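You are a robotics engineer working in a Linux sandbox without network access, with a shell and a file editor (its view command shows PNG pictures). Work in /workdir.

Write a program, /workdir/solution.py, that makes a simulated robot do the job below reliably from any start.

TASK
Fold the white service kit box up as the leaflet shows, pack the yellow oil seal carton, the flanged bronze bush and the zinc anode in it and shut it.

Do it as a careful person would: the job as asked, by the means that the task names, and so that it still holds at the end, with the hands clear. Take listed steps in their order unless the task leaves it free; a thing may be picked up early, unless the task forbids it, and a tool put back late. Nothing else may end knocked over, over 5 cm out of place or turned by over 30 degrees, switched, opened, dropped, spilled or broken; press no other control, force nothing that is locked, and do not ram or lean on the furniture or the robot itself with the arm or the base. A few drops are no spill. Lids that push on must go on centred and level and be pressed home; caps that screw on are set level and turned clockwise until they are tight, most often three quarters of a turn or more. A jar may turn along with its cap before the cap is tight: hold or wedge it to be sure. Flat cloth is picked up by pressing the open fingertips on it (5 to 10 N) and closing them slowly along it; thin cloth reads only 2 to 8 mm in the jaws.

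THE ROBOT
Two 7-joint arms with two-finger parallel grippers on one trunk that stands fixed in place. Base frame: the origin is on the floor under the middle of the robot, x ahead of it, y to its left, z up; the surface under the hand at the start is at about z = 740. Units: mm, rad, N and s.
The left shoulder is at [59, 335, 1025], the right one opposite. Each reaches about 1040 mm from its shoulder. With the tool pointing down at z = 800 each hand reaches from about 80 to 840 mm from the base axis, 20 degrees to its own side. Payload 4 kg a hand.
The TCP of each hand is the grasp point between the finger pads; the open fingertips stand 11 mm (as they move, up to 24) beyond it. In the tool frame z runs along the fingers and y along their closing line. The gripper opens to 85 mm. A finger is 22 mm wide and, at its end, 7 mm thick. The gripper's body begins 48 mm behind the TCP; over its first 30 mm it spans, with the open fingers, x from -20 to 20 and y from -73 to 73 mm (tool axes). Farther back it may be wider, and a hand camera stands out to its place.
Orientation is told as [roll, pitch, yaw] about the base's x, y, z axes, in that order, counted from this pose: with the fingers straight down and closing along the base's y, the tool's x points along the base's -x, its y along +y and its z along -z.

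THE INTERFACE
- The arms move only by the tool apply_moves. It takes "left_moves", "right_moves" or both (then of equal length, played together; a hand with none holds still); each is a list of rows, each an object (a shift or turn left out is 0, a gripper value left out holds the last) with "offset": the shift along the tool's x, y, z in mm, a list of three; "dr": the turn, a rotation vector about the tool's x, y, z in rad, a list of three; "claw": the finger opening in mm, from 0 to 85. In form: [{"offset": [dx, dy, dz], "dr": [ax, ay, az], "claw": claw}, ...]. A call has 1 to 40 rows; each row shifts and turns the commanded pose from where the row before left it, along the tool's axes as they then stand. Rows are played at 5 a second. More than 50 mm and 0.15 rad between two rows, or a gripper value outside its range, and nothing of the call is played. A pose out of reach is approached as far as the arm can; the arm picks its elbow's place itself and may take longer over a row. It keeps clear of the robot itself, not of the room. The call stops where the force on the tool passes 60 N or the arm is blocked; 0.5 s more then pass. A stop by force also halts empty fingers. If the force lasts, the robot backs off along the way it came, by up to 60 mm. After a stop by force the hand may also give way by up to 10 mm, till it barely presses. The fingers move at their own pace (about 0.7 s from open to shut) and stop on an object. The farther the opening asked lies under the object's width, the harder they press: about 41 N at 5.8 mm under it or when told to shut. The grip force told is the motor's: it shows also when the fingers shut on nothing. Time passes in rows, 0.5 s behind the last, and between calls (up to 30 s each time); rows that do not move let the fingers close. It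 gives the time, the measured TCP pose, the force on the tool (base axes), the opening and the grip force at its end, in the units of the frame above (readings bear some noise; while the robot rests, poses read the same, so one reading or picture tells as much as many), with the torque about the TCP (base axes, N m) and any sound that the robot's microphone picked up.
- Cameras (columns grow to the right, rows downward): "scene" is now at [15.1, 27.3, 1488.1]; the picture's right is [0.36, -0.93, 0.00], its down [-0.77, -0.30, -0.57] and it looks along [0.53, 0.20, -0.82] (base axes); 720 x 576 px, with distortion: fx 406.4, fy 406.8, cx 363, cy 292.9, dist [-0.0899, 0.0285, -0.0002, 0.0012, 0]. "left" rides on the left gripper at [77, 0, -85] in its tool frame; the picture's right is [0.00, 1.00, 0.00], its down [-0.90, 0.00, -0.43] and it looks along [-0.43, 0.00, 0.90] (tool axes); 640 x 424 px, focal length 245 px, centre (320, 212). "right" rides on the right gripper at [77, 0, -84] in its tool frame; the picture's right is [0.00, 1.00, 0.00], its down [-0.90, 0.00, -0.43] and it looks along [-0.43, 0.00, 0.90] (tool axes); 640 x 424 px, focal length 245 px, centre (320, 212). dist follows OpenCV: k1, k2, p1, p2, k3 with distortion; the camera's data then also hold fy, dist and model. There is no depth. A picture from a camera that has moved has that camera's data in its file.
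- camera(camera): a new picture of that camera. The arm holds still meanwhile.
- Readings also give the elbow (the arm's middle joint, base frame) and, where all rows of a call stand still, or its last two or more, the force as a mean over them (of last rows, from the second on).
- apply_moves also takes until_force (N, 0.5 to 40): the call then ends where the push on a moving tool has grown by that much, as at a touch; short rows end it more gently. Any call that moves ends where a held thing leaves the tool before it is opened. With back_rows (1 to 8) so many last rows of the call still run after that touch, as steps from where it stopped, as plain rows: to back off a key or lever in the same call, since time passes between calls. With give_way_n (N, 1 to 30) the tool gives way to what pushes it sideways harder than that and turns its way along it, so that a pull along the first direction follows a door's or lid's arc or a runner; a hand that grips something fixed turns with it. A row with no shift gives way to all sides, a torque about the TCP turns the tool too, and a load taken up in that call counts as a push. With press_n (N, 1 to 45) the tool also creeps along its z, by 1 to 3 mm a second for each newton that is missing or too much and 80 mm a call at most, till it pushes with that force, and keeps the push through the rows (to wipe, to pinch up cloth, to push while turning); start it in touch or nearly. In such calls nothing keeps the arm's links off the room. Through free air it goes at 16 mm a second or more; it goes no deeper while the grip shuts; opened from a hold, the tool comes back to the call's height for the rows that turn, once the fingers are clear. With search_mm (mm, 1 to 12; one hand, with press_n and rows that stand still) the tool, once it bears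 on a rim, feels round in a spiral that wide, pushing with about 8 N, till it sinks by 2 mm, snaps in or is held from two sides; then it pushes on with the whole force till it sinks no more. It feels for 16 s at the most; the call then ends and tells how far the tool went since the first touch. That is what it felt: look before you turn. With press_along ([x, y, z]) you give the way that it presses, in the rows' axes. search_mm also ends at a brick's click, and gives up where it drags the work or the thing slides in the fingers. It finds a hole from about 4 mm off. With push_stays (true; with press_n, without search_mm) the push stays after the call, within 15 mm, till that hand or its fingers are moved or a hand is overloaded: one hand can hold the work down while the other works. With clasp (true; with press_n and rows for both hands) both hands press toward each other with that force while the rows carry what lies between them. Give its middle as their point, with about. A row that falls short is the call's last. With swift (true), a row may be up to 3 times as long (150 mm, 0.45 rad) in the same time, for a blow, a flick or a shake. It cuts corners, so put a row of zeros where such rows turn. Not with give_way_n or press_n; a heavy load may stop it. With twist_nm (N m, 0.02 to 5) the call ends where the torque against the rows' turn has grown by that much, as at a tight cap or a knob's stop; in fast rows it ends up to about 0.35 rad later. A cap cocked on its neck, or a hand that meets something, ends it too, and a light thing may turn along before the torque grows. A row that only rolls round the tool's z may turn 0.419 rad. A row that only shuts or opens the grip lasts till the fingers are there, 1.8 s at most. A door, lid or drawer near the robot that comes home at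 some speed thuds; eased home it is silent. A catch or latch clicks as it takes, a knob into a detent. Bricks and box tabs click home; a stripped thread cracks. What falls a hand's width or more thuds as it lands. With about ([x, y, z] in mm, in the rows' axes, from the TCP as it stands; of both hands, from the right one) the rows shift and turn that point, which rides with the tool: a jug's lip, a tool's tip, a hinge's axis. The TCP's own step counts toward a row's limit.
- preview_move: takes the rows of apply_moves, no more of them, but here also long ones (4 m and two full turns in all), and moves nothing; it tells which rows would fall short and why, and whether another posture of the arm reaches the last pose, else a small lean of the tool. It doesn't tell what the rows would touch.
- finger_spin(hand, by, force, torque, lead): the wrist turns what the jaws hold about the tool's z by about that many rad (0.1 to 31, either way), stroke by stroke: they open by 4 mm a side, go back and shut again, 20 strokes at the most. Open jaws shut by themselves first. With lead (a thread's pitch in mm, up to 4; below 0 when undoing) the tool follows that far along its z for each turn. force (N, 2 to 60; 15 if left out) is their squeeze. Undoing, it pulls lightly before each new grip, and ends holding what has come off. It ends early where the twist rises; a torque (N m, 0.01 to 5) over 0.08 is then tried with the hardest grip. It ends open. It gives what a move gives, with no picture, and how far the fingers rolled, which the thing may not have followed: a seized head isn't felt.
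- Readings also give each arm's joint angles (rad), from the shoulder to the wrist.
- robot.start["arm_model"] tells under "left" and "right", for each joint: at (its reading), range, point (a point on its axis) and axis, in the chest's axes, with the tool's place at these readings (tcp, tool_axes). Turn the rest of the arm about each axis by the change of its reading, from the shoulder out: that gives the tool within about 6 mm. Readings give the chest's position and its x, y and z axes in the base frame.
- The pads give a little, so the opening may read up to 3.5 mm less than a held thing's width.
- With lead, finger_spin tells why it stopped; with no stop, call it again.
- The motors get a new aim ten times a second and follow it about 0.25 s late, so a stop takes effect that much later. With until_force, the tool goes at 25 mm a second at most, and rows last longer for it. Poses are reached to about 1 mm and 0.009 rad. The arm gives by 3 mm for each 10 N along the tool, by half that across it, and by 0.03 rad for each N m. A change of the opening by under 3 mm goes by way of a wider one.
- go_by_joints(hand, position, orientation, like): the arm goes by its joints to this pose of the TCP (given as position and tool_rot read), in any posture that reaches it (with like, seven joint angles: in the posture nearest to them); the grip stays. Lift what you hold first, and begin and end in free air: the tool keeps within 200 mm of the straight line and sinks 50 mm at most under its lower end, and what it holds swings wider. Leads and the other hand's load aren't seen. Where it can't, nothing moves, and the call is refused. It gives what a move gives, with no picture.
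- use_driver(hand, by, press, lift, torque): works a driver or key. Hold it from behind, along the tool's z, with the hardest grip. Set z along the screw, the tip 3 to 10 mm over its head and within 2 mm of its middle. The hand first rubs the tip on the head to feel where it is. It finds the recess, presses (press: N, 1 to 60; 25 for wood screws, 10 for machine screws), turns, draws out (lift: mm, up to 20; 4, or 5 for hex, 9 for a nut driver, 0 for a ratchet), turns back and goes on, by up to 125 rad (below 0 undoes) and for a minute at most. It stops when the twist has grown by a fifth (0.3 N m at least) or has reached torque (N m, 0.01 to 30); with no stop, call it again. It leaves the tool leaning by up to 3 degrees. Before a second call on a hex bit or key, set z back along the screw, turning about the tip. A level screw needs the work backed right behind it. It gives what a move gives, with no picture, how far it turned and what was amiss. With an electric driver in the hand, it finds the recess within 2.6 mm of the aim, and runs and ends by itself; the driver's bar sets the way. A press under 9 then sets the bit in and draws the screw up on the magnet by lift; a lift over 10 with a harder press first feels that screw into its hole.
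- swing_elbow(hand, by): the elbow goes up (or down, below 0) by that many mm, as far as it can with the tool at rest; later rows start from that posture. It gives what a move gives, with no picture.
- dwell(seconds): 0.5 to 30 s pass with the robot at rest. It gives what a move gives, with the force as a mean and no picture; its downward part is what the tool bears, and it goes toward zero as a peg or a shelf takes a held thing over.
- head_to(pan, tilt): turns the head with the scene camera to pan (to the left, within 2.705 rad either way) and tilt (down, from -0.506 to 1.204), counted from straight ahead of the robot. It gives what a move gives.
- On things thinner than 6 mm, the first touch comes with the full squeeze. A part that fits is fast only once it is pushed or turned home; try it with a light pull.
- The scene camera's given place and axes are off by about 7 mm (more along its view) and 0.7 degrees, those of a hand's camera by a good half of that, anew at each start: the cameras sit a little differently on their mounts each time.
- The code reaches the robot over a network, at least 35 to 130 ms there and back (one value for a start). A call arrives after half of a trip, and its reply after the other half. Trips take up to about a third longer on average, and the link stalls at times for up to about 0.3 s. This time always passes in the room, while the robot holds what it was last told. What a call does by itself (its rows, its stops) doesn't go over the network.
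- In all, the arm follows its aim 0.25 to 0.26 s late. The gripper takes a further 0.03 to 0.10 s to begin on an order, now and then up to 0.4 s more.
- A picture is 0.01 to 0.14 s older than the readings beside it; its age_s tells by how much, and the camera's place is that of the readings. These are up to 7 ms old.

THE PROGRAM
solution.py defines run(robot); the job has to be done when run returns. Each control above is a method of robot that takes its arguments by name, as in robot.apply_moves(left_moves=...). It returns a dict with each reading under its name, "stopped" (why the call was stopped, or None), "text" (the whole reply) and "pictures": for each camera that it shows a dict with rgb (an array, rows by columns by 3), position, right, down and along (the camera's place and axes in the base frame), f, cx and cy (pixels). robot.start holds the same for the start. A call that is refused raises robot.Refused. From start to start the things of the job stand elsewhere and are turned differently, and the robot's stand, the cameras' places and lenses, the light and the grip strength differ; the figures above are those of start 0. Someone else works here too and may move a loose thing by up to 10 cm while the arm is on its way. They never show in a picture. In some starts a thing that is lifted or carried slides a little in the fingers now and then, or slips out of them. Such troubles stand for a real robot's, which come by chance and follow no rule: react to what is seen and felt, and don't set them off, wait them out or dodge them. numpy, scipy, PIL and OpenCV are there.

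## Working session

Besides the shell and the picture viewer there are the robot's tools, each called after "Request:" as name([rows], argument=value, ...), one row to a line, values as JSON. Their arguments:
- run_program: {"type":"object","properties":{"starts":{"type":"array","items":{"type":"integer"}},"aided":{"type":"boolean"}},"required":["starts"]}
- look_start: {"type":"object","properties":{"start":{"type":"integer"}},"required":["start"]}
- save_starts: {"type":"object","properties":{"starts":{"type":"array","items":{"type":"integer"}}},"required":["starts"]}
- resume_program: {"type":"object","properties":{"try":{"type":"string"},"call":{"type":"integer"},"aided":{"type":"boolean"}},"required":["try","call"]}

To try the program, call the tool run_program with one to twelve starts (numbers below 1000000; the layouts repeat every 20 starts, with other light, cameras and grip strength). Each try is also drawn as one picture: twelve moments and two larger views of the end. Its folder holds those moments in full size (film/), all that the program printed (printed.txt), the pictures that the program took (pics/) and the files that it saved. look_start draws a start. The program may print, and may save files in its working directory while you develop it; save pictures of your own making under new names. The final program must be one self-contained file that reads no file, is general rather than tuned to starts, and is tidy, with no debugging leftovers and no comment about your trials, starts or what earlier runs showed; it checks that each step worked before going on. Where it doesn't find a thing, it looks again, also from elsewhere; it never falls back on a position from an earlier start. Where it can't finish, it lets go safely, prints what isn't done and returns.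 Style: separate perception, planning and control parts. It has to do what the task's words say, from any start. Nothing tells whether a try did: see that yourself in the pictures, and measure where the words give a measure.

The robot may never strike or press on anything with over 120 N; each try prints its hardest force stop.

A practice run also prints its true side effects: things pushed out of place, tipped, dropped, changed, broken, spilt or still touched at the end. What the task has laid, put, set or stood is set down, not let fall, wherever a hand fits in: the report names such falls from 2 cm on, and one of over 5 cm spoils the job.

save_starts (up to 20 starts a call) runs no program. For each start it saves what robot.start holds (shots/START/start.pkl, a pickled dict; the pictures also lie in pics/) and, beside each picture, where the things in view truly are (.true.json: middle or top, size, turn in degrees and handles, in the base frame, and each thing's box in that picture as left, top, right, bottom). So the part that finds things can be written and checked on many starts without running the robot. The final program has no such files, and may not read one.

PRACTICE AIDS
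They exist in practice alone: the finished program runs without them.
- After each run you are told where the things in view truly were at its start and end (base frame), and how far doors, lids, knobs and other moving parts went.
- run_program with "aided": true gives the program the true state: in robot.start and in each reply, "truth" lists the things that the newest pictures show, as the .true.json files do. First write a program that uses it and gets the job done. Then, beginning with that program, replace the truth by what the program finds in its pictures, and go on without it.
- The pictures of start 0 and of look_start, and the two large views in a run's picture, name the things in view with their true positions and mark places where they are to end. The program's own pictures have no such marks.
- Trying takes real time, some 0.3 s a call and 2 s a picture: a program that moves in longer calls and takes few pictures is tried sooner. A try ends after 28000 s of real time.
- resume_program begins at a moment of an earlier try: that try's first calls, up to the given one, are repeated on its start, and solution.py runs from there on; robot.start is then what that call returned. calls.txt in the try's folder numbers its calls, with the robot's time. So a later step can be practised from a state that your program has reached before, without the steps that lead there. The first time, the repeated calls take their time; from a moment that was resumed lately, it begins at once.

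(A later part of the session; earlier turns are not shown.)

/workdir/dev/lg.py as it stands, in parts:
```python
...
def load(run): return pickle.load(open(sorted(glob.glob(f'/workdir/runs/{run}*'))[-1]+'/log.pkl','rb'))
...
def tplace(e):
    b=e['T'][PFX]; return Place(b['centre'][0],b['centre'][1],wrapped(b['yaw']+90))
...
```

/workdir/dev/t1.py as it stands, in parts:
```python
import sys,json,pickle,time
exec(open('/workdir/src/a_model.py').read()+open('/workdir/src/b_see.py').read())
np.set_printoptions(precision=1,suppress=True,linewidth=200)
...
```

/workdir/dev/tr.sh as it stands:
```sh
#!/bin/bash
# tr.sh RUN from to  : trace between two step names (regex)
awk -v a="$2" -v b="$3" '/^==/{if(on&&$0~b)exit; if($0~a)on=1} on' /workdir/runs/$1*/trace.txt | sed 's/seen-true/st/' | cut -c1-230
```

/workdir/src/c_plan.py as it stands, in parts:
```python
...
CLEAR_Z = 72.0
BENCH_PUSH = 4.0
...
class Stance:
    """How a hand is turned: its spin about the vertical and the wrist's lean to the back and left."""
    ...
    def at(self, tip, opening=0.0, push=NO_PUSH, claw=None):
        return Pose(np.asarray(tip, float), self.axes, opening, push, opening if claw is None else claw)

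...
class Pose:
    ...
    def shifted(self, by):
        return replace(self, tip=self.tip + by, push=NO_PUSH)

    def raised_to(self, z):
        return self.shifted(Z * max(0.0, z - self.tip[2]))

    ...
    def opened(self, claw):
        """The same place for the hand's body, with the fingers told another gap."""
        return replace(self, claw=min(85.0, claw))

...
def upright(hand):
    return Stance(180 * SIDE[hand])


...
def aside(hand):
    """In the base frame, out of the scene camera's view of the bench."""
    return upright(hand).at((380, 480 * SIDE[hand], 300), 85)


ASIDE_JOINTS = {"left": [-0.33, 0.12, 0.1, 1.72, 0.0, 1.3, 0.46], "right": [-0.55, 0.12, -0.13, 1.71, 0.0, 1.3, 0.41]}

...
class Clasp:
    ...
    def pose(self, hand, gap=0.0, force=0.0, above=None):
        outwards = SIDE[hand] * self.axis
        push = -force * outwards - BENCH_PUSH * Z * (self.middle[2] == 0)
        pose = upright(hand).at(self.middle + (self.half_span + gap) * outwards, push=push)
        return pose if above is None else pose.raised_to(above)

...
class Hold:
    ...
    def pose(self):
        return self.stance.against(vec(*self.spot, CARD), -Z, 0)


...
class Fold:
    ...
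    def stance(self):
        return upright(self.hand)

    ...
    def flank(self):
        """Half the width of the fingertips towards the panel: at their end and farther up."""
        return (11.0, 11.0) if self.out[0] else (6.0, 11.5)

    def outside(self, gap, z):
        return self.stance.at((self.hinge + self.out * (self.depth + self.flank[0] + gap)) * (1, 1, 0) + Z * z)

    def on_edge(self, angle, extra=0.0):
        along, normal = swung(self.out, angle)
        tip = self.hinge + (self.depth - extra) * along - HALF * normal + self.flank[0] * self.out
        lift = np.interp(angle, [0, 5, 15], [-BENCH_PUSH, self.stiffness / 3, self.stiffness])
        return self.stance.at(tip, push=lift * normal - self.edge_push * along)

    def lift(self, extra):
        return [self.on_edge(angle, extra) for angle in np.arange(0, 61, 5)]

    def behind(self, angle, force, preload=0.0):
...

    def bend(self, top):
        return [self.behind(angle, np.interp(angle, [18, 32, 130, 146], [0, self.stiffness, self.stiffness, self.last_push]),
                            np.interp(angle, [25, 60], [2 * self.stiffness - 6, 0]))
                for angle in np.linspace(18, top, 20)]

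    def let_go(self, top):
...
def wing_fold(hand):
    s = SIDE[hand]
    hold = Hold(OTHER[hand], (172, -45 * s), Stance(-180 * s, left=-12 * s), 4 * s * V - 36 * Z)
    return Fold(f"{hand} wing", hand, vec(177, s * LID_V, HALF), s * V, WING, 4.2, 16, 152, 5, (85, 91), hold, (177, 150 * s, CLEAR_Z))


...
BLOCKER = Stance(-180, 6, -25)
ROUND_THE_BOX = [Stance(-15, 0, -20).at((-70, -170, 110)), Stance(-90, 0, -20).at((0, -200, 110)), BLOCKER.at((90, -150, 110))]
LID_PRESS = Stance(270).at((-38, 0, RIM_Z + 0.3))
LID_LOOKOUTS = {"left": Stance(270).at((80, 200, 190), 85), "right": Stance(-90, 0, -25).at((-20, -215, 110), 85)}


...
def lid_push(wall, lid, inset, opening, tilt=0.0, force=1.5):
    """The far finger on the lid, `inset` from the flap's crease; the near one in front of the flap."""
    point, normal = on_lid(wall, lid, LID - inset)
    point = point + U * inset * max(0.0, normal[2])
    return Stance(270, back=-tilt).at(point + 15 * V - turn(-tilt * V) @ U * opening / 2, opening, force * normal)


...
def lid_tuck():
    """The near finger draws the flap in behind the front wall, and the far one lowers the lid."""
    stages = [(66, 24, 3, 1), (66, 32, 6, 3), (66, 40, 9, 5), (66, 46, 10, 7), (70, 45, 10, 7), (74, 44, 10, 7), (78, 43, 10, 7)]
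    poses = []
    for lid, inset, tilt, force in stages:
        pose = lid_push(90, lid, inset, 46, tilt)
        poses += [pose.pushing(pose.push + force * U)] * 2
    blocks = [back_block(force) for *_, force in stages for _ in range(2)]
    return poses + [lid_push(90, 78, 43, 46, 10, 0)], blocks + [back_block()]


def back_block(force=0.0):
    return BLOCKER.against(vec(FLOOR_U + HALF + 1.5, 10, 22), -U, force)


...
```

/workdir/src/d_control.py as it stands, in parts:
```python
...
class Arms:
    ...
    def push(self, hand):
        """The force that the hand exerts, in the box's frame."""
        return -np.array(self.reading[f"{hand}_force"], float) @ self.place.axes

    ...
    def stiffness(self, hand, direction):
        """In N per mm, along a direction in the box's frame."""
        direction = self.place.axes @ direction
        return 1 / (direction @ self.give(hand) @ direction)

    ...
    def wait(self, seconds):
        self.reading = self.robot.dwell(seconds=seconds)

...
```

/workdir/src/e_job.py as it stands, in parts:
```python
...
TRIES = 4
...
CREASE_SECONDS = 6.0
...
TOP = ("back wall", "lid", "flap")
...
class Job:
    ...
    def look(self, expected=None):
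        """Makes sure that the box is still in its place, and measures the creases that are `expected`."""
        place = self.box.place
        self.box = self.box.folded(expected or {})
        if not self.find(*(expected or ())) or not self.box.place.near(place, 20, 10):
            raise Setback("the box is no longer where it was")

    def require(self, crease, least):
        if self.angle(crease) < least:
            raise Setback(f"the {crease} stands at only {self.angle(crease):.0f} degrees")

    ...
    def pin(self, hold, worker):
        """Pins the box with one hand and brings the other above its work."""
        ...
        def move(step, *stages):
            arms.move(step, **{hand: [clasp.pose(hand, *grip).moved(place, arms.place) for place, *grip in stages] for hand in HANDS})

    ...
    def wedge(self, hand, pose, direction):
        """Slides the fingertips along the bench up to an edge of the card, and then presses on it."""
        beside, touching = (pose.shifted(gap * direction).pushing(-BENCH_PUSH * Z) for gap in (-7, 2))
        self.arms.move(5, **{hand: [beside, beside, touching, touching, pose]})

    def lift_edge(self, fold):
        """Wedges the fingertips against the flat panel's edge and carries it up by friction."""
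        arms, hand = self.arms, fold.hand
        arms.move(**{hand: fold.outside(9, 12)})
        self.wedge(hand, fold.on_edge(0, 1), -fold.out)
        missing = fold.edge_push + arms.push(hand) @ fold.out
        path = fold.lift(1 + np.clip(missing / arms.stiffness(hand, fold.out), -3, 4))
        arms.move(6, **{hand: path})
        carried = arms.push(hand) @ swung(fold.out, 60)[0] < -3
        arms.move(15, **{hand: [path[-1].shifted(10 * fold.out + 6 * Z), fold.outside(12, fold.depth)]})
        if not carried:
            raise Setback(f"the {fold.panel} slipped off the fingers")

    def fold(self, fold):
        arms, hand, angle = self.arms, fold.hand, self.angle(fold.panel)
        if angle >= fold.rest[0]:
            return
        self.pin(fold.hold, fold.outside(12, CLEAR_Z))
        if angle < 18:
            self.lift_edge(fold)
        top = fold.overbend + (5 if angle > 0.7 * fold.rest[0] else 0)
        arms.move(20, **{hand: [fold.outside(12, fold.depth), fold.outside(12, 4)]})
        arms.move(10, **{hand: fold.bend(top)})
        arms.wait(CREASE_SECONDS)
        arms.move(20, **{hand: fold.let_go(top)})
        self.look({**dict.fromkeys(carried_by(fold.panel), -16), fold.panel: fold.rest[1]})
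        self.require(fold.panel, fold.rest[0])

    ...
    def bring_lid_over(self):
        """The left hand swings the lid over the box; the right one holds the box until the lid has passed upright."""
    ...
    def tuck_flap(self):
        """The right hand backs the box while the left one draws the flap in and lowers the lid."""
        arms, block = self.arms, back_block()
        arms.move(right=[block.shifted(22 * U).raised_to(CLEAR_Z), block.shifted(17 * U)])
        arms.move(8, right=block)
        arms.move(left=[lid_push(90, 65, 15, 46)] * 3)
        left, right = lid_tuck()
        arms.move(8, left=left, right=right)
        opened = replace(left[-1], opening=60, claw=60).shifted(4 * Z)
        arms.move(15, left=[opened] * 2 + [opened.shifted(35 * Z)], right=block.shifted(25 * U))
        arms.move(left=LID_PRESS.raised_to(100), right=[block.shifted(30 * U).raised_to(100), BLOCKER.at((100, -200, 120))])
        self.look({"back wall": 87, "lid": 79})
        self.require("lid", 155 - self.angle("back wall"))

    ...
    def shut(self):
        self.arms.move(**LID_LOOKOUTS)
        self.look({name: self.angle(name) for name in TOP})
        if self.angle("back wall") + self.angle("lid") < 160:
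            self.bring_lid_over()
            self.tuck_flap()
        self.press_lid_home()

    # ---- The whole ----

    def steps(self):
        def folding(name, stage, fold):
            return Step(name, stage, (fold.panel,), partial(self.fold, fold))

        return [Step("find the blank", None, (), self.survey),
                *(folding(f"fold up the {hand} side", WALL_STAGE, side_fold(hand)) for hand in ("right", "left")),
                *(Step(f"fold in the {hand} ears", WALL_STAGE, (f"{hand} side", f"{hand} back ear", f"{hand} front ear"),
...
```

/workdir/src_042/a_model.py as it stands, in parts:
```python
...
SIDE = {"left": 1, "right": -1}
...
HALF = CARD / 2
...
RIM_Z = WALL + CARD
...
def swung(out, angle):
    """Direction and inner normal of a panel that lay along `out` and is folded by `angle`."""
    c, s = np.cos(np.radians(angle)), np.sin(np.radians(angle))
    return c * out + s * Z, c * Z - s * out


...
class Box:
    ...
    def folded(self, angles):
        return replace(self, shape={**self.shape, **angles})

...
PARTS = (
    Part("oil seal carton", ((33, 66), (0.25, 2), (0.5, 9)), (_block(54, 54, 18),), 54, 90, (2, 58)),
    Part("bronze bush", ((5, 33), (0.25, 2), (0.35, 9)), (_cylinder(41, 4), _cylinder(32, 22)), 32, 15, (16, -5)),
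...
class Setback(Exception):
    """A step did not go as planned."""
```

View /workdir/pics/o.png

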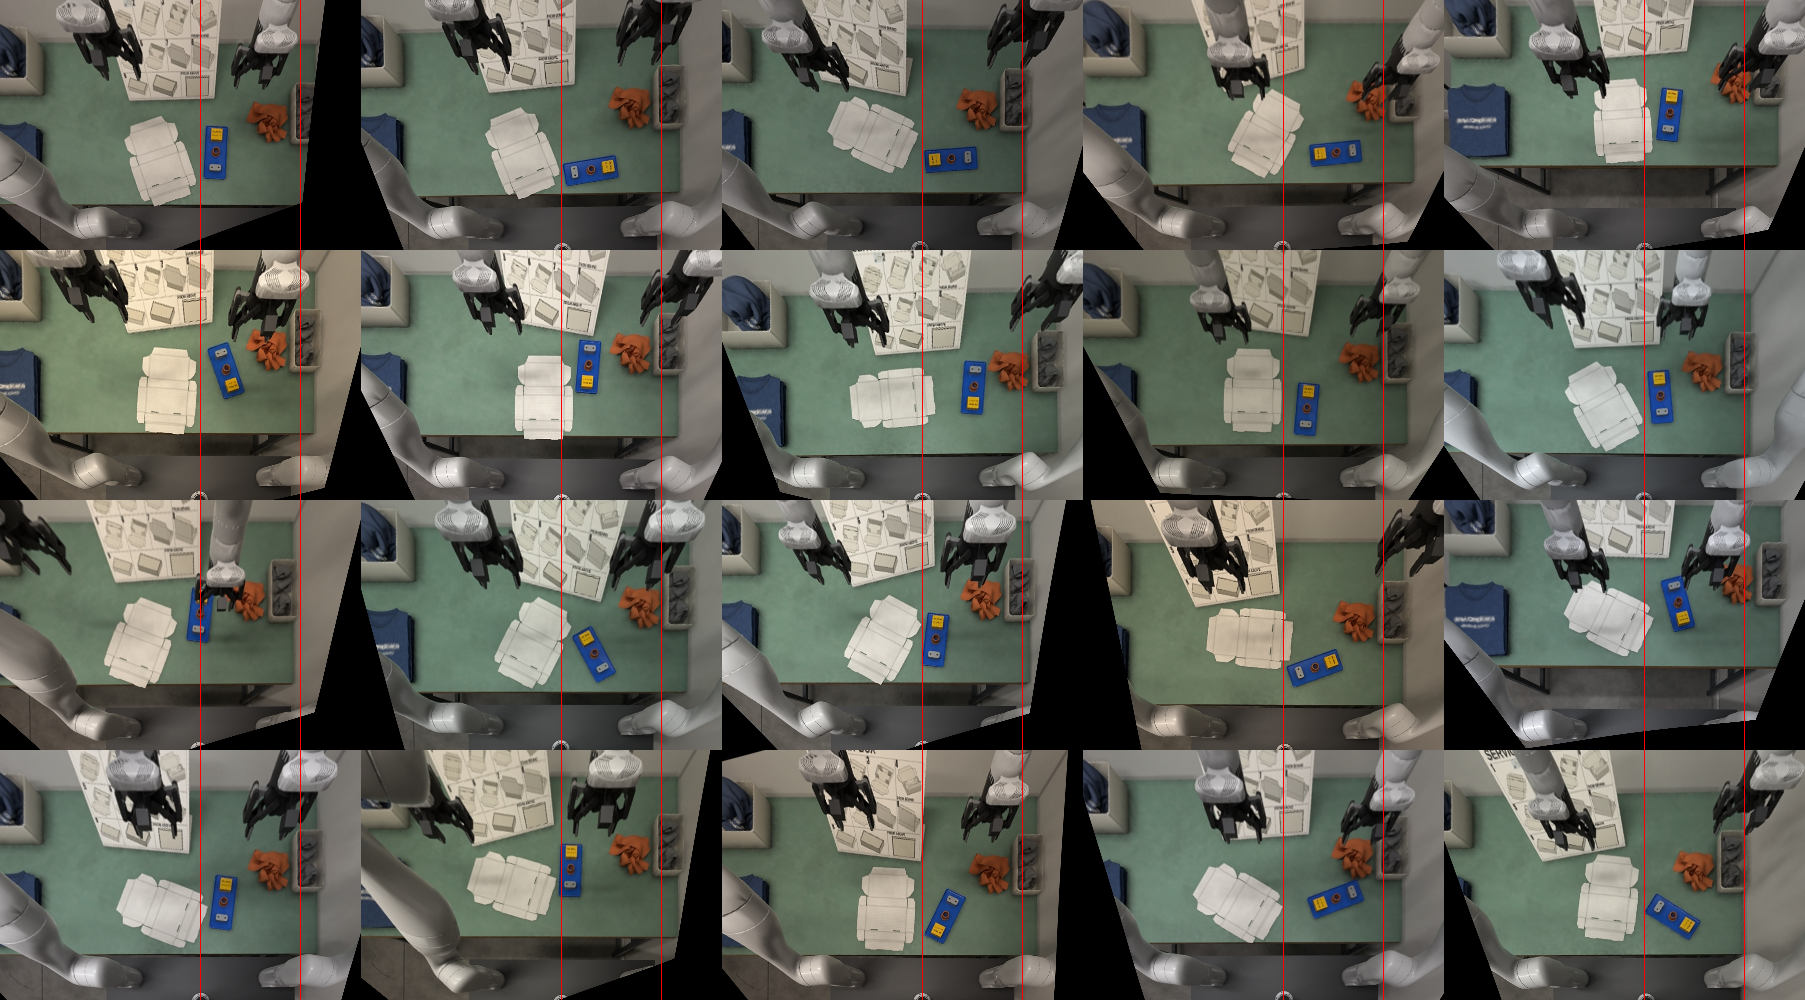

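```bash
cd /workdir; python3 - <<'E'
exec(open('/workdir/dev/lg.py').read())
import os
for r in ('047_start15','048_start13','048_start17','048_start4','047_start2'):
    L=load(r); print(r, tplace(L[-1]))
    last=None
    for e in L[2:]:
        if 'right_elbow' in e and e['call']!='camera' and e['right_elbow'][1]<-350 and (last is None or abs(e['right_elbow'][1]-last)>8):
            print('  ',e['n'],e['where'][-1],np.round(e['right_elbow']),np.round(e['right_position']),e['right_joint angles']); last=e['right_elbow'][1]
for k in range(20):
    s=pickle.load(open(f'shots/{k}/start.pkl','rb')); print(k,s['right_joint angles'],s['left_joint angles'])
E
```

```text
047_start15 Place(x=329.0, y=109.0, yaw=10.0)
   3 overview:1324 [ 102. -361. 1442.] [ 380. -480. 1051.] [-0.503, 0.124, -0.068, 1.712, 0.007, 1.309, 0.44]
   292 raise_lid:1631 [ 292. -460. 1350.] [ 349. -111.  859.] [-0.482, 0.707, -1.101, 2.183, 0.428, 0.489, 0.923]
   296 hover_over:1648 [ 396. -386. 1271.] [ 512. -124.  844.] [-0.148, 0.956, -1.084, 1.587, 0.902, 1.176, 1.915]
   300 pack:1670 [ 422. -378. 1235.] [ 511. -122.  771.] [-0.112, 1.056, -0.991, 1.642, 1.011, 1.038, 1.799]
048_start13 Place(x=367.0, y=135.0, yaw=1.0)
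   3 overview:1343 [ 102. -363. 1443.] [ 380. -480. 1052.] [-0.581, 0.126, -0.157, 1.71, 0.021, 1.309, 0.422]
   314 raise_lid:1656 [ 283. -418. 1369.] [342. -80. 859.] [-0.339, 0.621, -1.021, 2.246, 0.457, 0.325, 0.62]
   320 pack:1692 [ 317. -405. 1352.] [ 388. -222.  793.] [-0.244, 0.698, -0.798, 2.155, 0.866, 0.649, 0.749]
   321 pack:1693 [ 333. -388. 1339.] [ 388. -219.  771.] [-0.187, 0.737, -0.728, 2.168, 0.934, 0.59, 0.682]
   362 shut:1776 [ 289. -424. 1368.] [339. -80. 859.] [-0.353, 0.639, -1.063, 2.25, 0.565, 0.342, 0.503]
   380 withdraw:1458 [ 101. -363. 1443.] [ 380. -480. 1051.] [-0.569, 0.124, -0.141, 1.71, 0.012, 1.309, 0.426]
048_start17 Place(x=375.0, y=140.0, yaw=1.0)
   3 overview:1343 [ 100. -360. 1441.] [ 380. -480. 1051.] [-0.522, 0.12, -0.091, 1.716, 0.012, 1.304, 0.428]
   266 raise_lid:1656 [ 285. -429. 1367.] [334. -94. 857.] [-0.382, 0.63, -1.025, 2.243, 0.361, 0.374, 0.85]
   328 shut:1776 [ 277. -399. 1380.] [359. -78. 861.] [-0.264, 0.579, -0.885, 2.192, 0.161, 0.342, 0.932]
   357 withdraw:1458 [  98. -362. 1445.] [ 380. -479. 1051.] [-0.532, 0.119, -0.098, 1.717, 0.005, 1.302, 0.435]
048_start4 Place(x=454.0, y=139.0, yaw=0.0)
   3 overview:1343 [  99. -364. 1442.] [ 380. -480. 1052.] [-0.59, 0.127, -0.171, 1.707, 0.024, 1.311, 0.414]
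   311 raise_lid:1656 [ 310. -411. 1354.] [433. -82. 859.] [-0.283, 0.691, -0.862, 1.983, 0.229, 0.483, 0.977]
   359 shut:1776 [ 304. -397. 1362.] [436. -80. 860.] [-0.234, 0.66, -0.791, 1.979, 0.119, 0.476, 1.065]
   388 press_lid_home:1769 [ 300. -383. 1366.] [434. -80. 861.] [-0.199, 0.632, -0.73, 1.981, 0.009, 0.48, 1.168]
047_start2 Place(x=378.0, y=119.0, yaw=1.0)
   3 overview:1324 [  99. -362. 1442.] [ 387. -469. 1054.] [-0.555, 0.126, -0.19, 1.703, 0.049, 1.311, 0.384]
   265 raise_lid:1631 [ 270. -417. 1377.] [ 363. -101.  862.] [-0.354, 0.581, -0.911, 2.201, 0.141, 0.37, 1.023]
0 [-0.072, 0.569, -0.721, 1.388, 0.374, 1.321, 2.482] [-0.148, 0.367, -0.527, 1.44, 0.185, 1.384, 2.758]
1 [-0.342, 0.517, -0.991, 1.377, 0.428, 1.473, 2.513] [-0.145, 0.471, -0.688, 1.388, 0.297, 1.386, 2.599]
2 [-0.49, 0.545, -1.196, 1.384, 0.503, 1.541, 2.478] [-0.562, 0.459, -1.044, 1.585, 0.407, 1.335, 2.608]
3 [-0.702, 0.55, -1.093, 1.616, 0.504, 1.288, 2.667] [0.234, 0.379, -0.426, 1.438, 0.157, 1.358, 2.475]
4 [-0.67, 0.614, -1.4, 1.513, 0.604, 1.518, 2.414] [-0.072, 0.274, -0.641, 1.494, 0.164, 1.428, 2.567]
5 [-0.038, 0.356, -0.721, 1.461, 0.236, 1.412, 2.452] [-0.405, 0.384, -0.848, 1.433, 0.286, 1.452, 2.702]
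6 [-0.524, 0.569, -1.08, 1.401, 0.499, 1.461, 2.601] [-0.08, 0.49, -0.625, 1.403, 0.288, 1.339, 2.587]
7 [-0.77, 0.581, -1.337, 1.492, 0.565, 1.508, 2.58] [-0.003, 0.33, -0.635, 1.501, 0.197, 1.375, 2.498]
8 [-0.499, 0.742, -1.087, 1.407, 0.654, 1.381, 2.543] [0.03, 0.511, -0.49, 1.438, 0.244, 1.253, 2.599]
9 [0.152, 0.616, -0.51, 1.312, 0.298, 1.286, 2.475] [-0.485, 0.585, -1.21, 1.442, 0.545, 1.484, 2.429]
10 [0.36, 0.49, -0.377, 1.463, 0.187, 1.223, 2.381] [0.405, 0.44, 0.969, 1.422, -0.36, 1.464, -2.587]
11 [-0.525, 0.387, -1.246, 1.562, 0.368, 1.457, 2.4] [-0.016, 0.291, -0.593, 1.513, 0.164, 1.388, 2.553]
12 [0.255, 0.361, -0.393, 1.388, 0.138, 1.419, 2.496] [-0.476, 0.632, -0.894, 1.44, 0.497, 1.306, 2.69]
13 [-0.773, 0.56, -1.443, 1.492, 0.555, 1.569, 2.494] [-0.059, 0.295, -0.644, 1.531, 0.18, 1.375, 2.541]
14 [-0.152, 0.56, -0.813, 1.388, 0.405, 1.365, 2.475] [-0.155, 0.532, -0.757, 1.429, 0.368, 1.325, 2.519]
15 [-0.178, 0.312, -0.805, 1.51, 0.225, 1.414, 2.505] [0.106, 0.346, -0.543, 1.445, 0.178, 1.4, 2.489]
16 [0.405, 0.398, -0.269, 1.26, 0.103, 1.496, 2.478] [0.754, 0.513, 1.232, 1.583, -0.49, 1.396, -2.615]
17 [-0.182, 0.555, -0.805, 1.454, 0.405, 1.302, 2.487] [-0.101, 0.428, -0.569, 1.408, 0.229, 1.37, 2.67]
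18 [-0.408, 0.494, -0.901, 1.611, 0.405, 1.234, 2.571] [0.131, 0.382, -0.546, 1.48, 0.201, 1.335, 2.45]
19 [-0.487, 0.447, -0.983, 1.515, 0.374, 1.381, 2.618] [-0.168, 0.463, -0.606, 1.578, 0.278, 1.189, 2.649]
```

```bash
cd /workdir; dev/tr.sh 048_start17 "shut" "zzz" | head -60; echo; dev/tr.sh 048_start13 "shut" "zzz" | head -42
```

```text
== shut the box
328 589s shut:1776 |l [80 199 189] e[0 -1 -1] P[0 0 1] w85 |r [-19 -212 110] e[1 3 0] P[0 -1 1] w85 
   st 521 [-0.4 -0.6 -0.5]  BW=33/34 lid=0/0 flap=60/60 
332 598s bring_lid_over:1729 |l [175 16 215] e[2 1 0] P[0 0 -1] w70 
333 601s bring_lid_over:1732 |r [-59 -70 71] e[1 0 -1] P[0 0 1] w0 
334 603s bring_lid_over:1733 |l [172 15 59] e[-1 0 0] P[-1 -1 -1] w70 |r [-60 -70 56] e[1 0 -2] P[0 1 1] w0 BW=32 flap=65 box(379,140,0)
335 604s bring_lid_over:1734 |r [-61 -71 46] e[1 2 6] P[-1 0 -10] w0 
336 605s bring_lid_over:1734 |r [-61 -71 46] e[1 4 10] P[0 -1 -15] w0 
337 610s bring_lid_over:1735 |l [-30 15 130] e[0 0 1] P[-1 -1 0] w71 lid=34 BW=91 flap=60
338 611s bring_lid_over:1736 |r [-60 -71 60] e[1 0 -1] P[-2 -1 1] w0 
339 617s bring_lid_over:1736 |r [88 -150 110] e[-2 0 0] P[0 1 -1] w0 
340 619s bring_lid_over:1740 |l [-65 16 89] e[-1 1 0] P[-1 0 -1] w71 lid=64 box(377,141,1) carton@[380 198 752]
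   st 399 [-0.5 -1.  -0.4]   
344 622s tuck_flap:1747 |r [96 12 24] e[0 2 2] P[1 0 0] w0 
345 623s tuck_flap:1748 |r [78 10 21] e[0 0 -1] P[-1 1 -1] w0 
346 624s tuck_flap:1749 |l [-52 16 89] e[0 1 1] P[0 0 -1] w46 
347 628s tuck_flap:1751 |l [-31 14 59] e[0 -1 1] P[0 1 -2] w48 |r [78 9 20] e[0 -1 -2] P[-1 0 -1] w0 lid=77 flap=96 box(375,140,1)
348 630s tuck_flap:1753 |l [-32 14 96] e[-1 -1 0] P[0 0 0] w60 |r [104 9 20] e[1 -1 -2] P[0 0 0] w0 BW=85 flap=88
349 633s tuck_flap:1754 |l [-38 0 99] e[0 0 -1] P[1 0 0] w0 |r [99 -198 125] e[-2 2 5] P[0 0 0] w0 
   st 516 [-1.2 -0.3  0. ]  BW=83/85 lid=80/78 
353 639s press_lid_home:1760 |l [-37 0 76] e[1 0 11] P[5 -4 -28] w0 lid=79 WT=92 IW=87
354 640s press_lid_home:1762 |l [-36 0 76] e[2 0 30] P[1 -1 -5] w0 stopped in row 5 (left hand): the force on the tool passed its limit at 68 N (the readings are from after the WT=95 IW=84
!! Try 1 to shut the box: an arm was stopped: stopped in row 5 (left hand): the force on the tool passed its limit at 68 N (the readings are from after the stop); the commanded pose is now the measured one.
355 643s withdraw:1456 |l [-37 0 220] e[-1 0 0] P[0 0 0] w0 |r [101 -199 219] e[1 0 -1] P[-1 0 0] w0 
356 651s withdraw:1458 |l [13 341 286] e[49 341 66] P[0 0 0] w0 |r [101 -199 219] e[0 0 -1] P[0 0 0] w0 
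357 654s withdraw:1458 |l [13 340 287] e[0 -1 0] P[0 0 0] w0 |r [-5 -619 286] e[-108 -410 69] P[1 -1 0] w0 
358 657s withdraw:1459 |l [50 239 201] e[-1 0 1] P[-1 0 0] w85 |r [43 -242 196] e[1 -1 -4] P[0 1 1] w85 
   st 788 [-1.  0.  0.]  BW=82/85 lid=80/79 flap=74/88 BADANGLE
== shut the box
362 669s shut:1776 |l [79 198 189] e[-1 -2 -1] P[0 0 0] w85 |r [-22 -215 114] e[-2 0 4] P[0 0 0] w85 
   st 602 [-0.8  0.3 -0.1]  BW=84/85 lid=80/79 flap=73/88 BADANGLE
366 677s press_lid_home:1760 |l [-40 0 76] e[-2 0 11] P[3 -2 -24] w0 
367 679s press_lid_home:1762 |l [-39 0 76] e[-1 0 30] P[1 0 -5] w0 stopped in row 5 (left hand): the force on the tool passed its limit at 69 N (the readings are from after the 
!! Try 2 to shut the box: an arm was stopped: stopped in row 5 (left hand): the force on the tool passed its limit at 69 N (the readings are from after the stop); the commanded pose is now the measured one.
368 682s withdraw:1456 |l [-38 -1 222] e[1 0 2] P[-1 0 -1] w0 |r [-23 -214 221] e[-1 1 1] P[1 0 0] w85 
369 690s withdraw:1458 |l [12 340 287] e[50 341 66] P[0 1 0] w0 |r [-23 -214 220] e[0 1 0] P[-1 0 0] w85 
370 694s withdraw:1458 |l [12 340 287] e[0 0 0] P[0 0 0] w0 |r [-4 -621 300] e[18 -402 81] P[0 0 0] w85 
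371 697s withdraw:1459 |l [50 239 201] e[0 0 1] P[0 0 0] w85 |r [41 -240 198] e[-1 2 -2] P[1 0 0] w85 
   st 740 [-0.8  0.2  0.1]  BW=82/85 lid=82/79 flap=78/88 BADANGLE
== shut the box
375 708s shut:1776 |l [79 198 189] e[-1 -2 -1] P[0 0 0] w85 |r [-20 -215 109] e[0 0 -1] P[-1 -1 1] w85 
   st 586 [-0.9  0.2 -0. ]  BW=84/85 lid=80/79 flap=73/88 BADANGLE
379 717s press_lid_home:1760 |l [-38 -2 76] e[0 -2 11] P[2 -2 -19] w0 
380 719s press_lid_home:1762 |l [-38 -3 76] e[0 -3 30] P[0 -1 -7] w0 stopped in row 5 (left hand): the force on the tool passed its limit at 66 N (the readings are from after the 
!! Try 3 to shut the box: an arm was stopped: stopped in row 5 (left hand): the force on the tool passed its limit at 66 N (the readings are from after the stop); the commanded pose is now the measured one.
381 722s withdraw:1456 |l [-36 -2 221] e[2 1 1] P[0 0 -1] w0 |r [-20 -215 219] e[-1 0 -1] P[0 -1 1] w85 
382 730s withdraw:1458 |l [12 340 286] e[49 342 66] P[0 0 0] w0 |r [-20 -214 218] e[0 0 -1] P[0 1 1] w85 
383 734s withdraw:1458 |l [12 340 286] e[0 0 0] P[0 0 0] w0 |r [-5 -620 299] e[15 -401 81] P[0 0 0] w85 
384 737s withdraw:1459 |l [49 237 200] e[-1 -1 0] P[0 0 0] w85 |r [41 -241 201] e[-1 0 1] P[-1 0 0] w85 
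   st 799 [-0.9 -0.   0.1]  BW=82/85 lid=81/79 flap=74/88 BADANGLE
== shut the box
388 748s shut:1776 |l [79 200 191] e[0 0 1] P[0 -1 0] w85 |r [-21 -215 111] e[-1 0 1] P[0 -1 0] w85 
   st 583 [-1.   0.2 -0.1]  BW=84/85 lid=79/79 flap=74/88 BADANGLE
392 760s press_lid_home:1760 |l [-40 0 76] e[-3 0 11] P[4 -2 -25] w0 
393 761s press_lid_home:1762 |l [-38 -1 76] e[0 -1 30] P[1 -1 -7] w0 stopped in row 5 (left hand): the force on the tool passed its limit at 67 N (the readings are from after the 
!! Try 4 to shut the box: an arm was stopped: stopped in row 5 (left hand): the force on the tool passed its limit at 67 N (the readings are from after the stop); the commanded pose is now the measured one.
394 764s withdraw:1456 |l [-35 1 220] e[3 2 0] P[0 0 0] w0 |r [-22 -216 220] e[-2 -1 0] P[1 0 0] w85 
395 772s withdraw:1458 |l [12 340 287] e[48 340 67] P[0 0 0] w0 |r [-22 -216 220] e[-1 0 0] P[1 0 -1] w85 
396 776s withdraw:1458 |l [12 340 287] e[0 0 0] P[0 1 1] w0 |r [-4 -621 299] e[17 -400 80] P[0 0 0] w85 
397 780s withdraw:1459 |l [50 239 197] e[0 0 -3] P[1 0 0] w85 |r [39 -240 203] e[-3 1 3] P[0 0 0] w85 

== shut the box
362 678s shut:1776 |l [80 199 190] e[0 -1 1] P[0 0 0] w85 |r [-22 -214 109] e[-2 1 -1] P[0 0 0] w85 
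   st 570 [-0.9  1.1 -0.3]  BW=34/34 lid=1/0 flap=60/61 
366 686s bring_lid_over:1729 |l [173 15 215] e[1 0 0] P[0 0 0] w70 
367 688s bring_lid_over:1732 |r [-60 -71 71] e[1 -1 -1] P[-1 0 0] w0 
368 690s bring_lid_over:1733 |l [173 15 62] e[1 0 1] P[0 0 1] w70 |r [-61 -71 57] e[0 -1 0] P[1 0 0] w0 
369 691s bring_lid_over:1734 |r [-61 -70 46] e[1 2 5] P[0 -1 -10] w0 
370 692s bring_lid_over:1734 |r [-61 -70 46] e[3 2 9] P[0 0 -17] w0 
371 696s bring_lid_over:1735 |l [-29 15 128] e[0 0 0] P[-1 -1 -1] w70 BW=91 lid=34 RBE=90 tilt1
372 697s bring_lid_over:1736 |r [-61 -71 60] e[0 0 0] P[0 0 0] w0 box(362,138,1)
373 704s bring_lid_over:1736 |r [90 -149 110] e[0 1 0] P[0 1 0] w0 carton@[362 196 752]
374 706s bring_lid_over:1740 |l [-63 15 94] e[0 0 3] P[-3 0 -6] w77 lid=44 box(319,138,2) carton@[321 196 752] bush@[338 135 754] anode@[314 86 752]
376 0s bring_lid_over:1742 left flap=64
   st 403 [1.7 0.2 0.3]   
!! Try 1 to shut the box: the box is no longer where it was.
378 710s withdraw:1456 |l [-20 16 223] e[-1 0 0] P[-1 0 0] w85 |r [127 -155 220] e[0 0 0] P[0 0 0] w0 BW=47 lid=20 flap=61 box(317,139,3)
379 718s withdraw:1458 |l [73 339 300] e[93 323 77] P[0 0 0] w85 |r [127 -155 220] e[0 0 0] P[0 0 -1] w0 
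380 721s withdraw:1458 |l [73 338 300] e[0 0 0] P[-1 0 0] w85 |r [36 -621 287] e[-93 -456 69] P[0 0 -1] w0 
381 724s withdraw:1459 |l [110 236 197] e[1 -1 -3] P[0 0 0] w85 |r [91 -244 198] e[0 -1 -2] P[-1 0 0] w85 
382 0s scene RBE=88
   st 541 [-0.9  1.5 -0.4]  BW=30/47 lid=45/20 flap=37/61 BADANGLE
385 735s slide:1485 |l [-20 122 200] e[0 1 0] P[1 0 0] w0 |r [-21 -121 200] e[-1 0 0] P[0 0 1] w0 
   st 657 [-0.8  1.2 -0.4]   
389 738s slide:1488 |l [-19 123 45] e[1 2 1] P[1 0 -1] w0 |r [-18 -121 42] e[2 1 -2] P[0 1 0] w0 
390 740s slide:1489 |l [-19 120 28] e[1 -1 0] P[0 0 0] w0 |r [-21 -122 27] e[0 0 -1] P[1 -1 1] w0 
391 742s slide:1494 |l [-20 113 28] e[-1 2 0] P[0 -5 -4] w0 |r [-20 -115 28] e[0 -5 -1] P[-1 6 0] w0 
392 744s slide:1495 |l [85 120 28] e[0 3 0] P[0 -5 -2] w0 |r [73 -108 28] e[-1 -4 -2] P[2 7 -2] w0 box(416,150,0) carton@[420 208 752] bush@[434 146 754] anode@[408 98 752]
393 745s slide:1496 |l [85 124 28] e[0 0 0] P[0 -1 1] w0 |r [74 -112 28] e[0 0 0] P[0 0 0] w0 
394 747s slide:1497 |l [84 124 200] e[-1 -1 0] P[0 0 1] w0 |r [74 -111 200] e[1 1 0] P[0 0 -1] w0 
   st 624 [-1.2  1.2 -0.2]   
== shut the box
398 752s shut:1776 |l [80 201 189] e[0 1 -1] P[-1 0 0] w85 |r [-21 -217 110] e[-1 -2 0] P[0 0 -1] w85 
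   st 565 [-1.2  1.5 -0.1]  BW=47/47 lid=20/20 flap=60/61 
402 760s bring_lid_over:1729 |l [122 15 216] e[0 0 1] P[0 0 0] w70 
403 762s bring_lid_over:1732 |r [-61 -69 72] e[0 1 0] P[0 0 0] w0 
404 764s bring_lid_over:1733 |l [121 14 109] e[-1 -1 -2] P[0 0 0] w70 |r [-61 -70 59] e[-1 0 1] P[0 0 0] w0 
405 766s bring_lid_over:1734 |r [-61 -72 46] e[1 2 6] P[0 0 -10] w0 
406 766s bring_lid_over:1734 |r [-61 -72 46] e[2 4 11] P[1 0 -17] w0 
407 770s bring_lid_over:1735 |l [-27 14 129] e[2 -1 1] P[-1 1 0] w70 BW=90 lid=34
408 771s bring_lid_over:1736 |r [-61 -73 61] e[0 -1 0] P[0 0 0] w0 
409 777s bring_lid_over:1736 |r [90 -149 109] e[1 1 -1] P[1 0 0] w0 
410 779s bring_lid_over:1740 |l [-59 14 96] e[4 -1 6] P[-3 0 -6] w77 lid=44 box(376,150,4) carton@[383 208 752] bush@[401 148 754] anode@[377 99 752]
```

```bash
cd /workdir; for r in 048_start13 048_start17 048_start4 041_start8; do echo $r; grep -o "\b[LR][WS]=[0-9]*\( \|$\)" runs/$r/trace.txt | tr -d '\n'; echo; done; dev/tr.sh 048_start13 "right side" "ears" | cut -c1-150
mkdir -p src_048; cp src/* src_048/
python3 - <<'E'
import re
p='/workdir/src/c_plan.py'; s=open(p).read()
def rep(a,b):
    global s
    assert s.count(a)==1,(s.count(a),a); s=s.replace(a,b)
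rep('''    """In the base frame, out of the scene camera's view of the bench."""
    return upright(hand).at((380, 480 * SIDE[hand], 300), 85)''','''    """In the base frame, out of the scene camera's view of the work and off the wall on the right."""
    return upright(hand).at((380, 85 + 395 * SIDE[hand], 300), 85)''')
rep('"right": [-0.55, 0.12, -0.13, 1.71, 0.0, 1.3, 0.41]','"right": [0.0, 0.12, -0.13, 1.77, 0.0, 1.25, -0.12]')
rep('''        tip = self.hinge + (self.depth - extra) * along - HALF * normal + self.flank[0] * self.out
        lift = np.interp(angle, [0, 5, 15], [-BENCH_PUSH, self.stiffness / 3, self.stiffness])
        return self.stance.at(tip, push=lift * normal - self.edge_push * along)

    def lift(self, extra):
        return [self.on_edge(angle, extra) for angle in np.arange(0, 61, 5)]
''','''        tip = self.hinge + (self.depth - 1) * along - HALF * normal + (self.flank[0] - extra) * self.out
        lift = np.interp(angle, [0, 5, 15], [-BENCH_PUSH, self.stiffness / 3, self.stiffness])
        return self.stance.at(tip, push=lift * normal - np.interp(angle, [35, 85], [self.edge_push, 5]) * along)

    def lift(self, extra):
        """The way that carries the edge up, and the way off it."""
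        path = [self.on_edge(angle, extra) for angle in np.arange(0, 86, 5)]
        away = path[-1].shifted(14 * self.out + 8 * Z)
        return path, [away, away.raised_to(CLEAR_Z), self.stance.at(self.viewpoint)]
''')
rep('''    def bend(self, top):
        return [self.behind(angle, np.interp(angle, [18, 32, 130, 146], [0, self.stiffness, self.stiffness, self.last_push]),
                            np.interp(angle, [25, 60], [2 * self.stiffness - 6, 0]))
                for angle in np.linspace(18, top, 20)]
''','''    def bend(self, start, top):
        path = [self.behind(angle, np.interp(angle, [130, 146], [self.stiffness, self.last_push]),
                            np.interp(angle, [30, 65], [self.stiffness, 0]))
                for angle in np.linspace(min(start, 60), top, 18)]
        return [path[0].shifted(12 * self.out), path[0]] + path
''')
rep("WING, 4.2, 16, 152, 5, (85, 91), hold","WING, 4.2, 16, 162, 7, (88, 96), hold")
rep('''ROUND_THE_BOX = [Stance(-15, 0, -20).at((-70, -170, 110)), Stance(-90, 0, -20).at((0, -200, 110)), BLOCKER.at((90, -150, 110))]
LID_PRESS = Stance(270).at((-38, 0, RIM_Z + 0.3))
LID_LOOKOUTS = {"left": Stance(270).at((80, 200, 190), 85), "right": Stance(-90, 0, -25).at((-20, -215, 110), 85)}
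''','''ROUND_THE_BOX = [Stance(-15, 0, -8).at((-70, -175, 110)), Stance(-90).at((0, -195, 120)), Stance(-180, 6, -8).at((95, -165, 110))]
LID_LOOKOUTS = {"left": Stance(270).at((80, 200, 190), 85), "right": Stance(-180).at((50, -205, 140), 85)}
''')
rep('''    return poses + [lid_push(90, 78, 43, 46, 10, 0)], blocks + [back_block()]
''','''    return poses + [lid_push(90, 80, 43, 46, 9)], blocks + [back_block()]


def lid_home():
    """The far finger takes the lid down until the near one stands on the front wall."""
    path = [lid_push(90, lid, inset, 46, tilt) for lid, inset, tilt in ((84, 42.5, 5), (88, 42, 1), (90.5, 41.5, -1.2))]
    return path + [path[-1].shifted(-10 * Z)]
''')
open(p,'w').write(s)

p='/workdir/src/a_model.py'; s=open(p).read()
rep("54, 90, (2, 58))","54, 90, (2, 54))")
open(p,'w').write(s)

p='/workdir/src/e_job.py'; s=open(p).read()
rep('''        arms.move(**{hand: fold.outside(9, 12)})
        self.wedge(hand, fold.on_edge(0, 1), -fold.out)
        missing = fold.edge_push + arms.push(hand) @ fold.out
        path = fold.lift(1 + np.clip(missing / arms.stiffness(hand, fold.out), -3, 4))
        arms.move(6, **{hand: path})
        carried = arms.push(hand) @ swung(fold.out, 60)[0] < -3
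        arms.move(15, **{hand: [path[-1].shifted(10 * fold.out + 6 * Z), fold.outside(12, fold.depth)]})
        if not carried:
            raise Setback(f"the {fold.panel} slipped off the fingers")
''','''        arms.move(**{hand: [fold.outside(10, CLEAR_Z), fold.outside(9, 12)]})
        self.wedge(hand, fold.on_edge(0), -fold.out)
        missing = fold.edge_push + arms.push(hand) @ fold.out
        path, away = fold.lift(np.clip(missing / arms.stiffness(hand, fold.out), -3, 4))
        arms.move(6, **{hand: path})
        arms.move(20, **{hand: away})
        self.look({fold.panel: 38})
''')
rep('''        arms, hand, angle = self.arms, fold.hand, self.angle(fold.panel)
        if angle >= fold.rest[0]:
            return
        self.pin(fold.hold, fold.outside(12, CLEAR_Z))
        if angle < 18:
            self.lift_edge(fold)
        top = fold.overbend + (5 if angle > 0.7 * fold.rest[0] else 0)
        arms.move(20, **{hand: [fold.outside(12, fold.depth), fold.outside(12, 4)]})
        arms.move(10, **{hand: fold.bend(top)})
''','''        arms, hand = self.arms, fold.hand
        if self.angle(fold.panel) >= fold.rest[0]:
            return
        self.pin(fold.hold, fold.outside(10, CLEAR_Z))
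        for _ in range(TRIES):
            if self.angle(fold.panel) < 24:
                self.lift_edge(fold)
        self.require(fold.panel, 24)
        top = fold.overbend + (3 if self.angle(fold.panel) > 0.85 * fold.rest[1] else 0)
        bend = fold.bend(self.angle(fold.panel), top)
        arms.move(25, **{hand: [bend[0].raised_to(CLEAR_Z), bend[0]]})
        arms.move(10, **{hand: bend})
''')
a=s.index("        opened = replace(left[-1], opening=60"); b=s.index("    # ---- The whole ----")
s=s[:a]+'''        arms.move(2.5, until_force=10, left=lid_home())
        if arms.pose("left").tip[2] > RIM_Z + 3:
            raise Setback("the lid does not go down")
        arms.wait(CREASE_SECONDS)
        arms.move(15, left=arms.pose("left").opened(46).raised_to(85), right=block.shifted(25 * U))
        arms.move(right=block.shifted(30 * U).raised_to(100))

    def shut(self):
        arms = self.arms
        arms.move(**LID_LOOKOUTS)
        self.look({name: self.angle(name) for name in TOP})
        self.bring_lid_over()
        self.tuck_flap()
        arms.move(**LID_LOOKOUTS)
        arms.wait(5)
        self.box = self.box.folded({"flap": 88})
        self.look({"back wall": 88, "lid": 92})
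        self.require("lid", 174 - self.angle("back wall"))

'''+s[b:]
open(p,'w').write(s)
E
dev/build.sh True 0 15
```

```text
048_start13
RS=56RS=24RS=143 RS=148 RS=86 LS=54LS=23LS=144 LS=150 LS=87 LS=80 LS=92LS=88RS=79 RS=92RS=87LS=90 RS=90 LS=88 RS=87 LS=90 RS=90RW=53RW=23RW=151RW=90LW=50LW=21LW=150LW=89LW=86 LW=81LW=78 
048_start17
RS=53RS=22RS=142 RS=146 RS=85 LS=58LS=26LS=145 LS=154 LS=90 LS=83LS=92RS=78RS=92RS=86RS=91 LS=90 RS=88 RS=92RW=47RW=19RW=151RW=89LW=50LW=21LW=152LW=90
048_start4
RS=52RS=22RS=143 RS=150 RS=87 LS=53LS=23LS=144 LS=154 LS=89 LS=84 LS=92LS=90RS=80 RS=92RS=88RS=90RW=59RW=26RW=152RW=90LW=54LW=23LW=150LW=89
041_start8
RS=61RS=27RS=141 RS=144 RS=84 LS=57LS=25LS=139 LS=83 LS=76LS=92LS=83RS=77RS=92RS=84LS=91 RS=91 LS=88 RS=88 RW=65RW=30RW=154RW=91LW=52LW=22LW=152LW=90
== fold up the right side
38 76s travel:1413 |l [0 44 72] e[0 -1 0] P[0 0 1] w0 |r [1 -162 71] e[1 1 -1] P[1 0 1] w0 
   st 324 [ 0.2  0.1 -0.5]   
42 78s bear_down:1425 |l [0 46 11] e[0 1 -1] P[0 0 0] w0 
43 80s bear_down:1427 |l [0 45 2] e[5 0 12] P[0 -2 -30] w0 
44 80s bear_down:1427 |l [0 45 2] e[6 1 14] P[0 -3 -32] w0 
45 81s bear_down:1427 |l [1 45 2] e[6 1 16] P[0 -5 -38] w0 
   st 258 [ 0.1  0.5 -0.4]   
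49 84s lift_edge:1522 |r [0 -160 12] e[0 0 0] P[1 0 0] w0 
50 86s wedge:1517 |r [-1 -150 0] e[1 -10 -1] P[0 16 -6] w0 
51 89s lift_edge:1526 |r [-1 -131 34] e[2 -7 3] P[1 10 -10] w0 RS=56
52 91s lift_edge:1528 |r [-2 -162 43] e[-2 1 0] P[0 0 0] w0 RS=24
53 92s fold:1540 |r [0 -163 3] e[0 0 -1] P[0 0 0] w0 
54 96s fold:1541 |r [0 -83 19] e[2 -4 9] P[1 9 -15] w0 RS=143 RFE=-17 RBE=-17
55 103s fold:1542 |l [1 45 2] e[6 1 16] P[0 -5 -36] w0 |r [1 -82 17] e[3 -3 7] P[0 6 -11] w0 RS=148 RFE=-33 RBE=-33
56 106s fold:1543 |r [1 -162 73] e[1 0 1] P[1 0 0] w0 RS=86 RFE=-14 RBE=-14
   st 316 [ 0.3  0.5 -0.3]  RS=87/86 RFE=-14/-14 RBE=-15/-14 
== fold up the left side
60 117s let_go:1435 |l [0 45 17] e[-1 -1 0] P[0 -1 0] w0 
61 118s let_go:1435 |l [1 46 73] e[0 1 1] P[0 0 0] w0 
62 119s travel:1413 |l [1 162 73] e[1 0 1] P[0 0 0] w0 |r [0 -43 73] e[0 2 2] P[0 0 0] w0 
   st 408 [ 0.2  1.7 -0.2]   
66 122s bear_down:1425 |r [2 -45 11] e[2 0 -1] P[-1 -1 -1] w0 
67 123s bear_down:1427 |r [0 -46 2] e[5 6 22] P[0 1 -32] w0 
68 124s bear_down:1427 |r [0 -46 2] e[6 5 24] P[1 5 -36] w0 
   st 327 [ 0.3  1.2 -0.3]   
72 127s lift_edge:1522 |l [3 159 12] e[3 -1 0] P[0 -1 0] w0 
73 130s wedge:1517 |l [-2 149 -1] e[-1 7 1] P[0 -12 -8] w0 
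74 133s lift_edge:1526 |l [-2 131 33] e[0 7 3] P[-2 -12 -10] w0 LS=54
75 134s lift_edge:1528 |l [-2 164 43] e[-2 1 0] P[0 0 0] w0 LS=23
76 136s fold:1540 |l [0 161 4] e[0 -1 0] P[0 0 0] w0 
77 140s fold:1541 |l [0 82 19] e[2 4 7] P[1 -8 -19] w0 LS=144 LBE=-18 LFE=-18
78 147s fold:1542 |l [0 80 16] e[2 1 4] P[-1 -3 -12] w0 |r [0 -46 2] e[6 5 24] P[0 4 -36] w0 LS=150 LBE=-43 LFE=-43
79 149s fold:1543 |l [-1 163 72] e[-1 1 0] P[0 0 0] w0 LS=87 LBE=-18 LFE=-18
   st 346 [ 0.2  1.3 -0.2]  LS=89/87 LFE=-19/-18 LBE=-18/-18 
1935 solution.py
```

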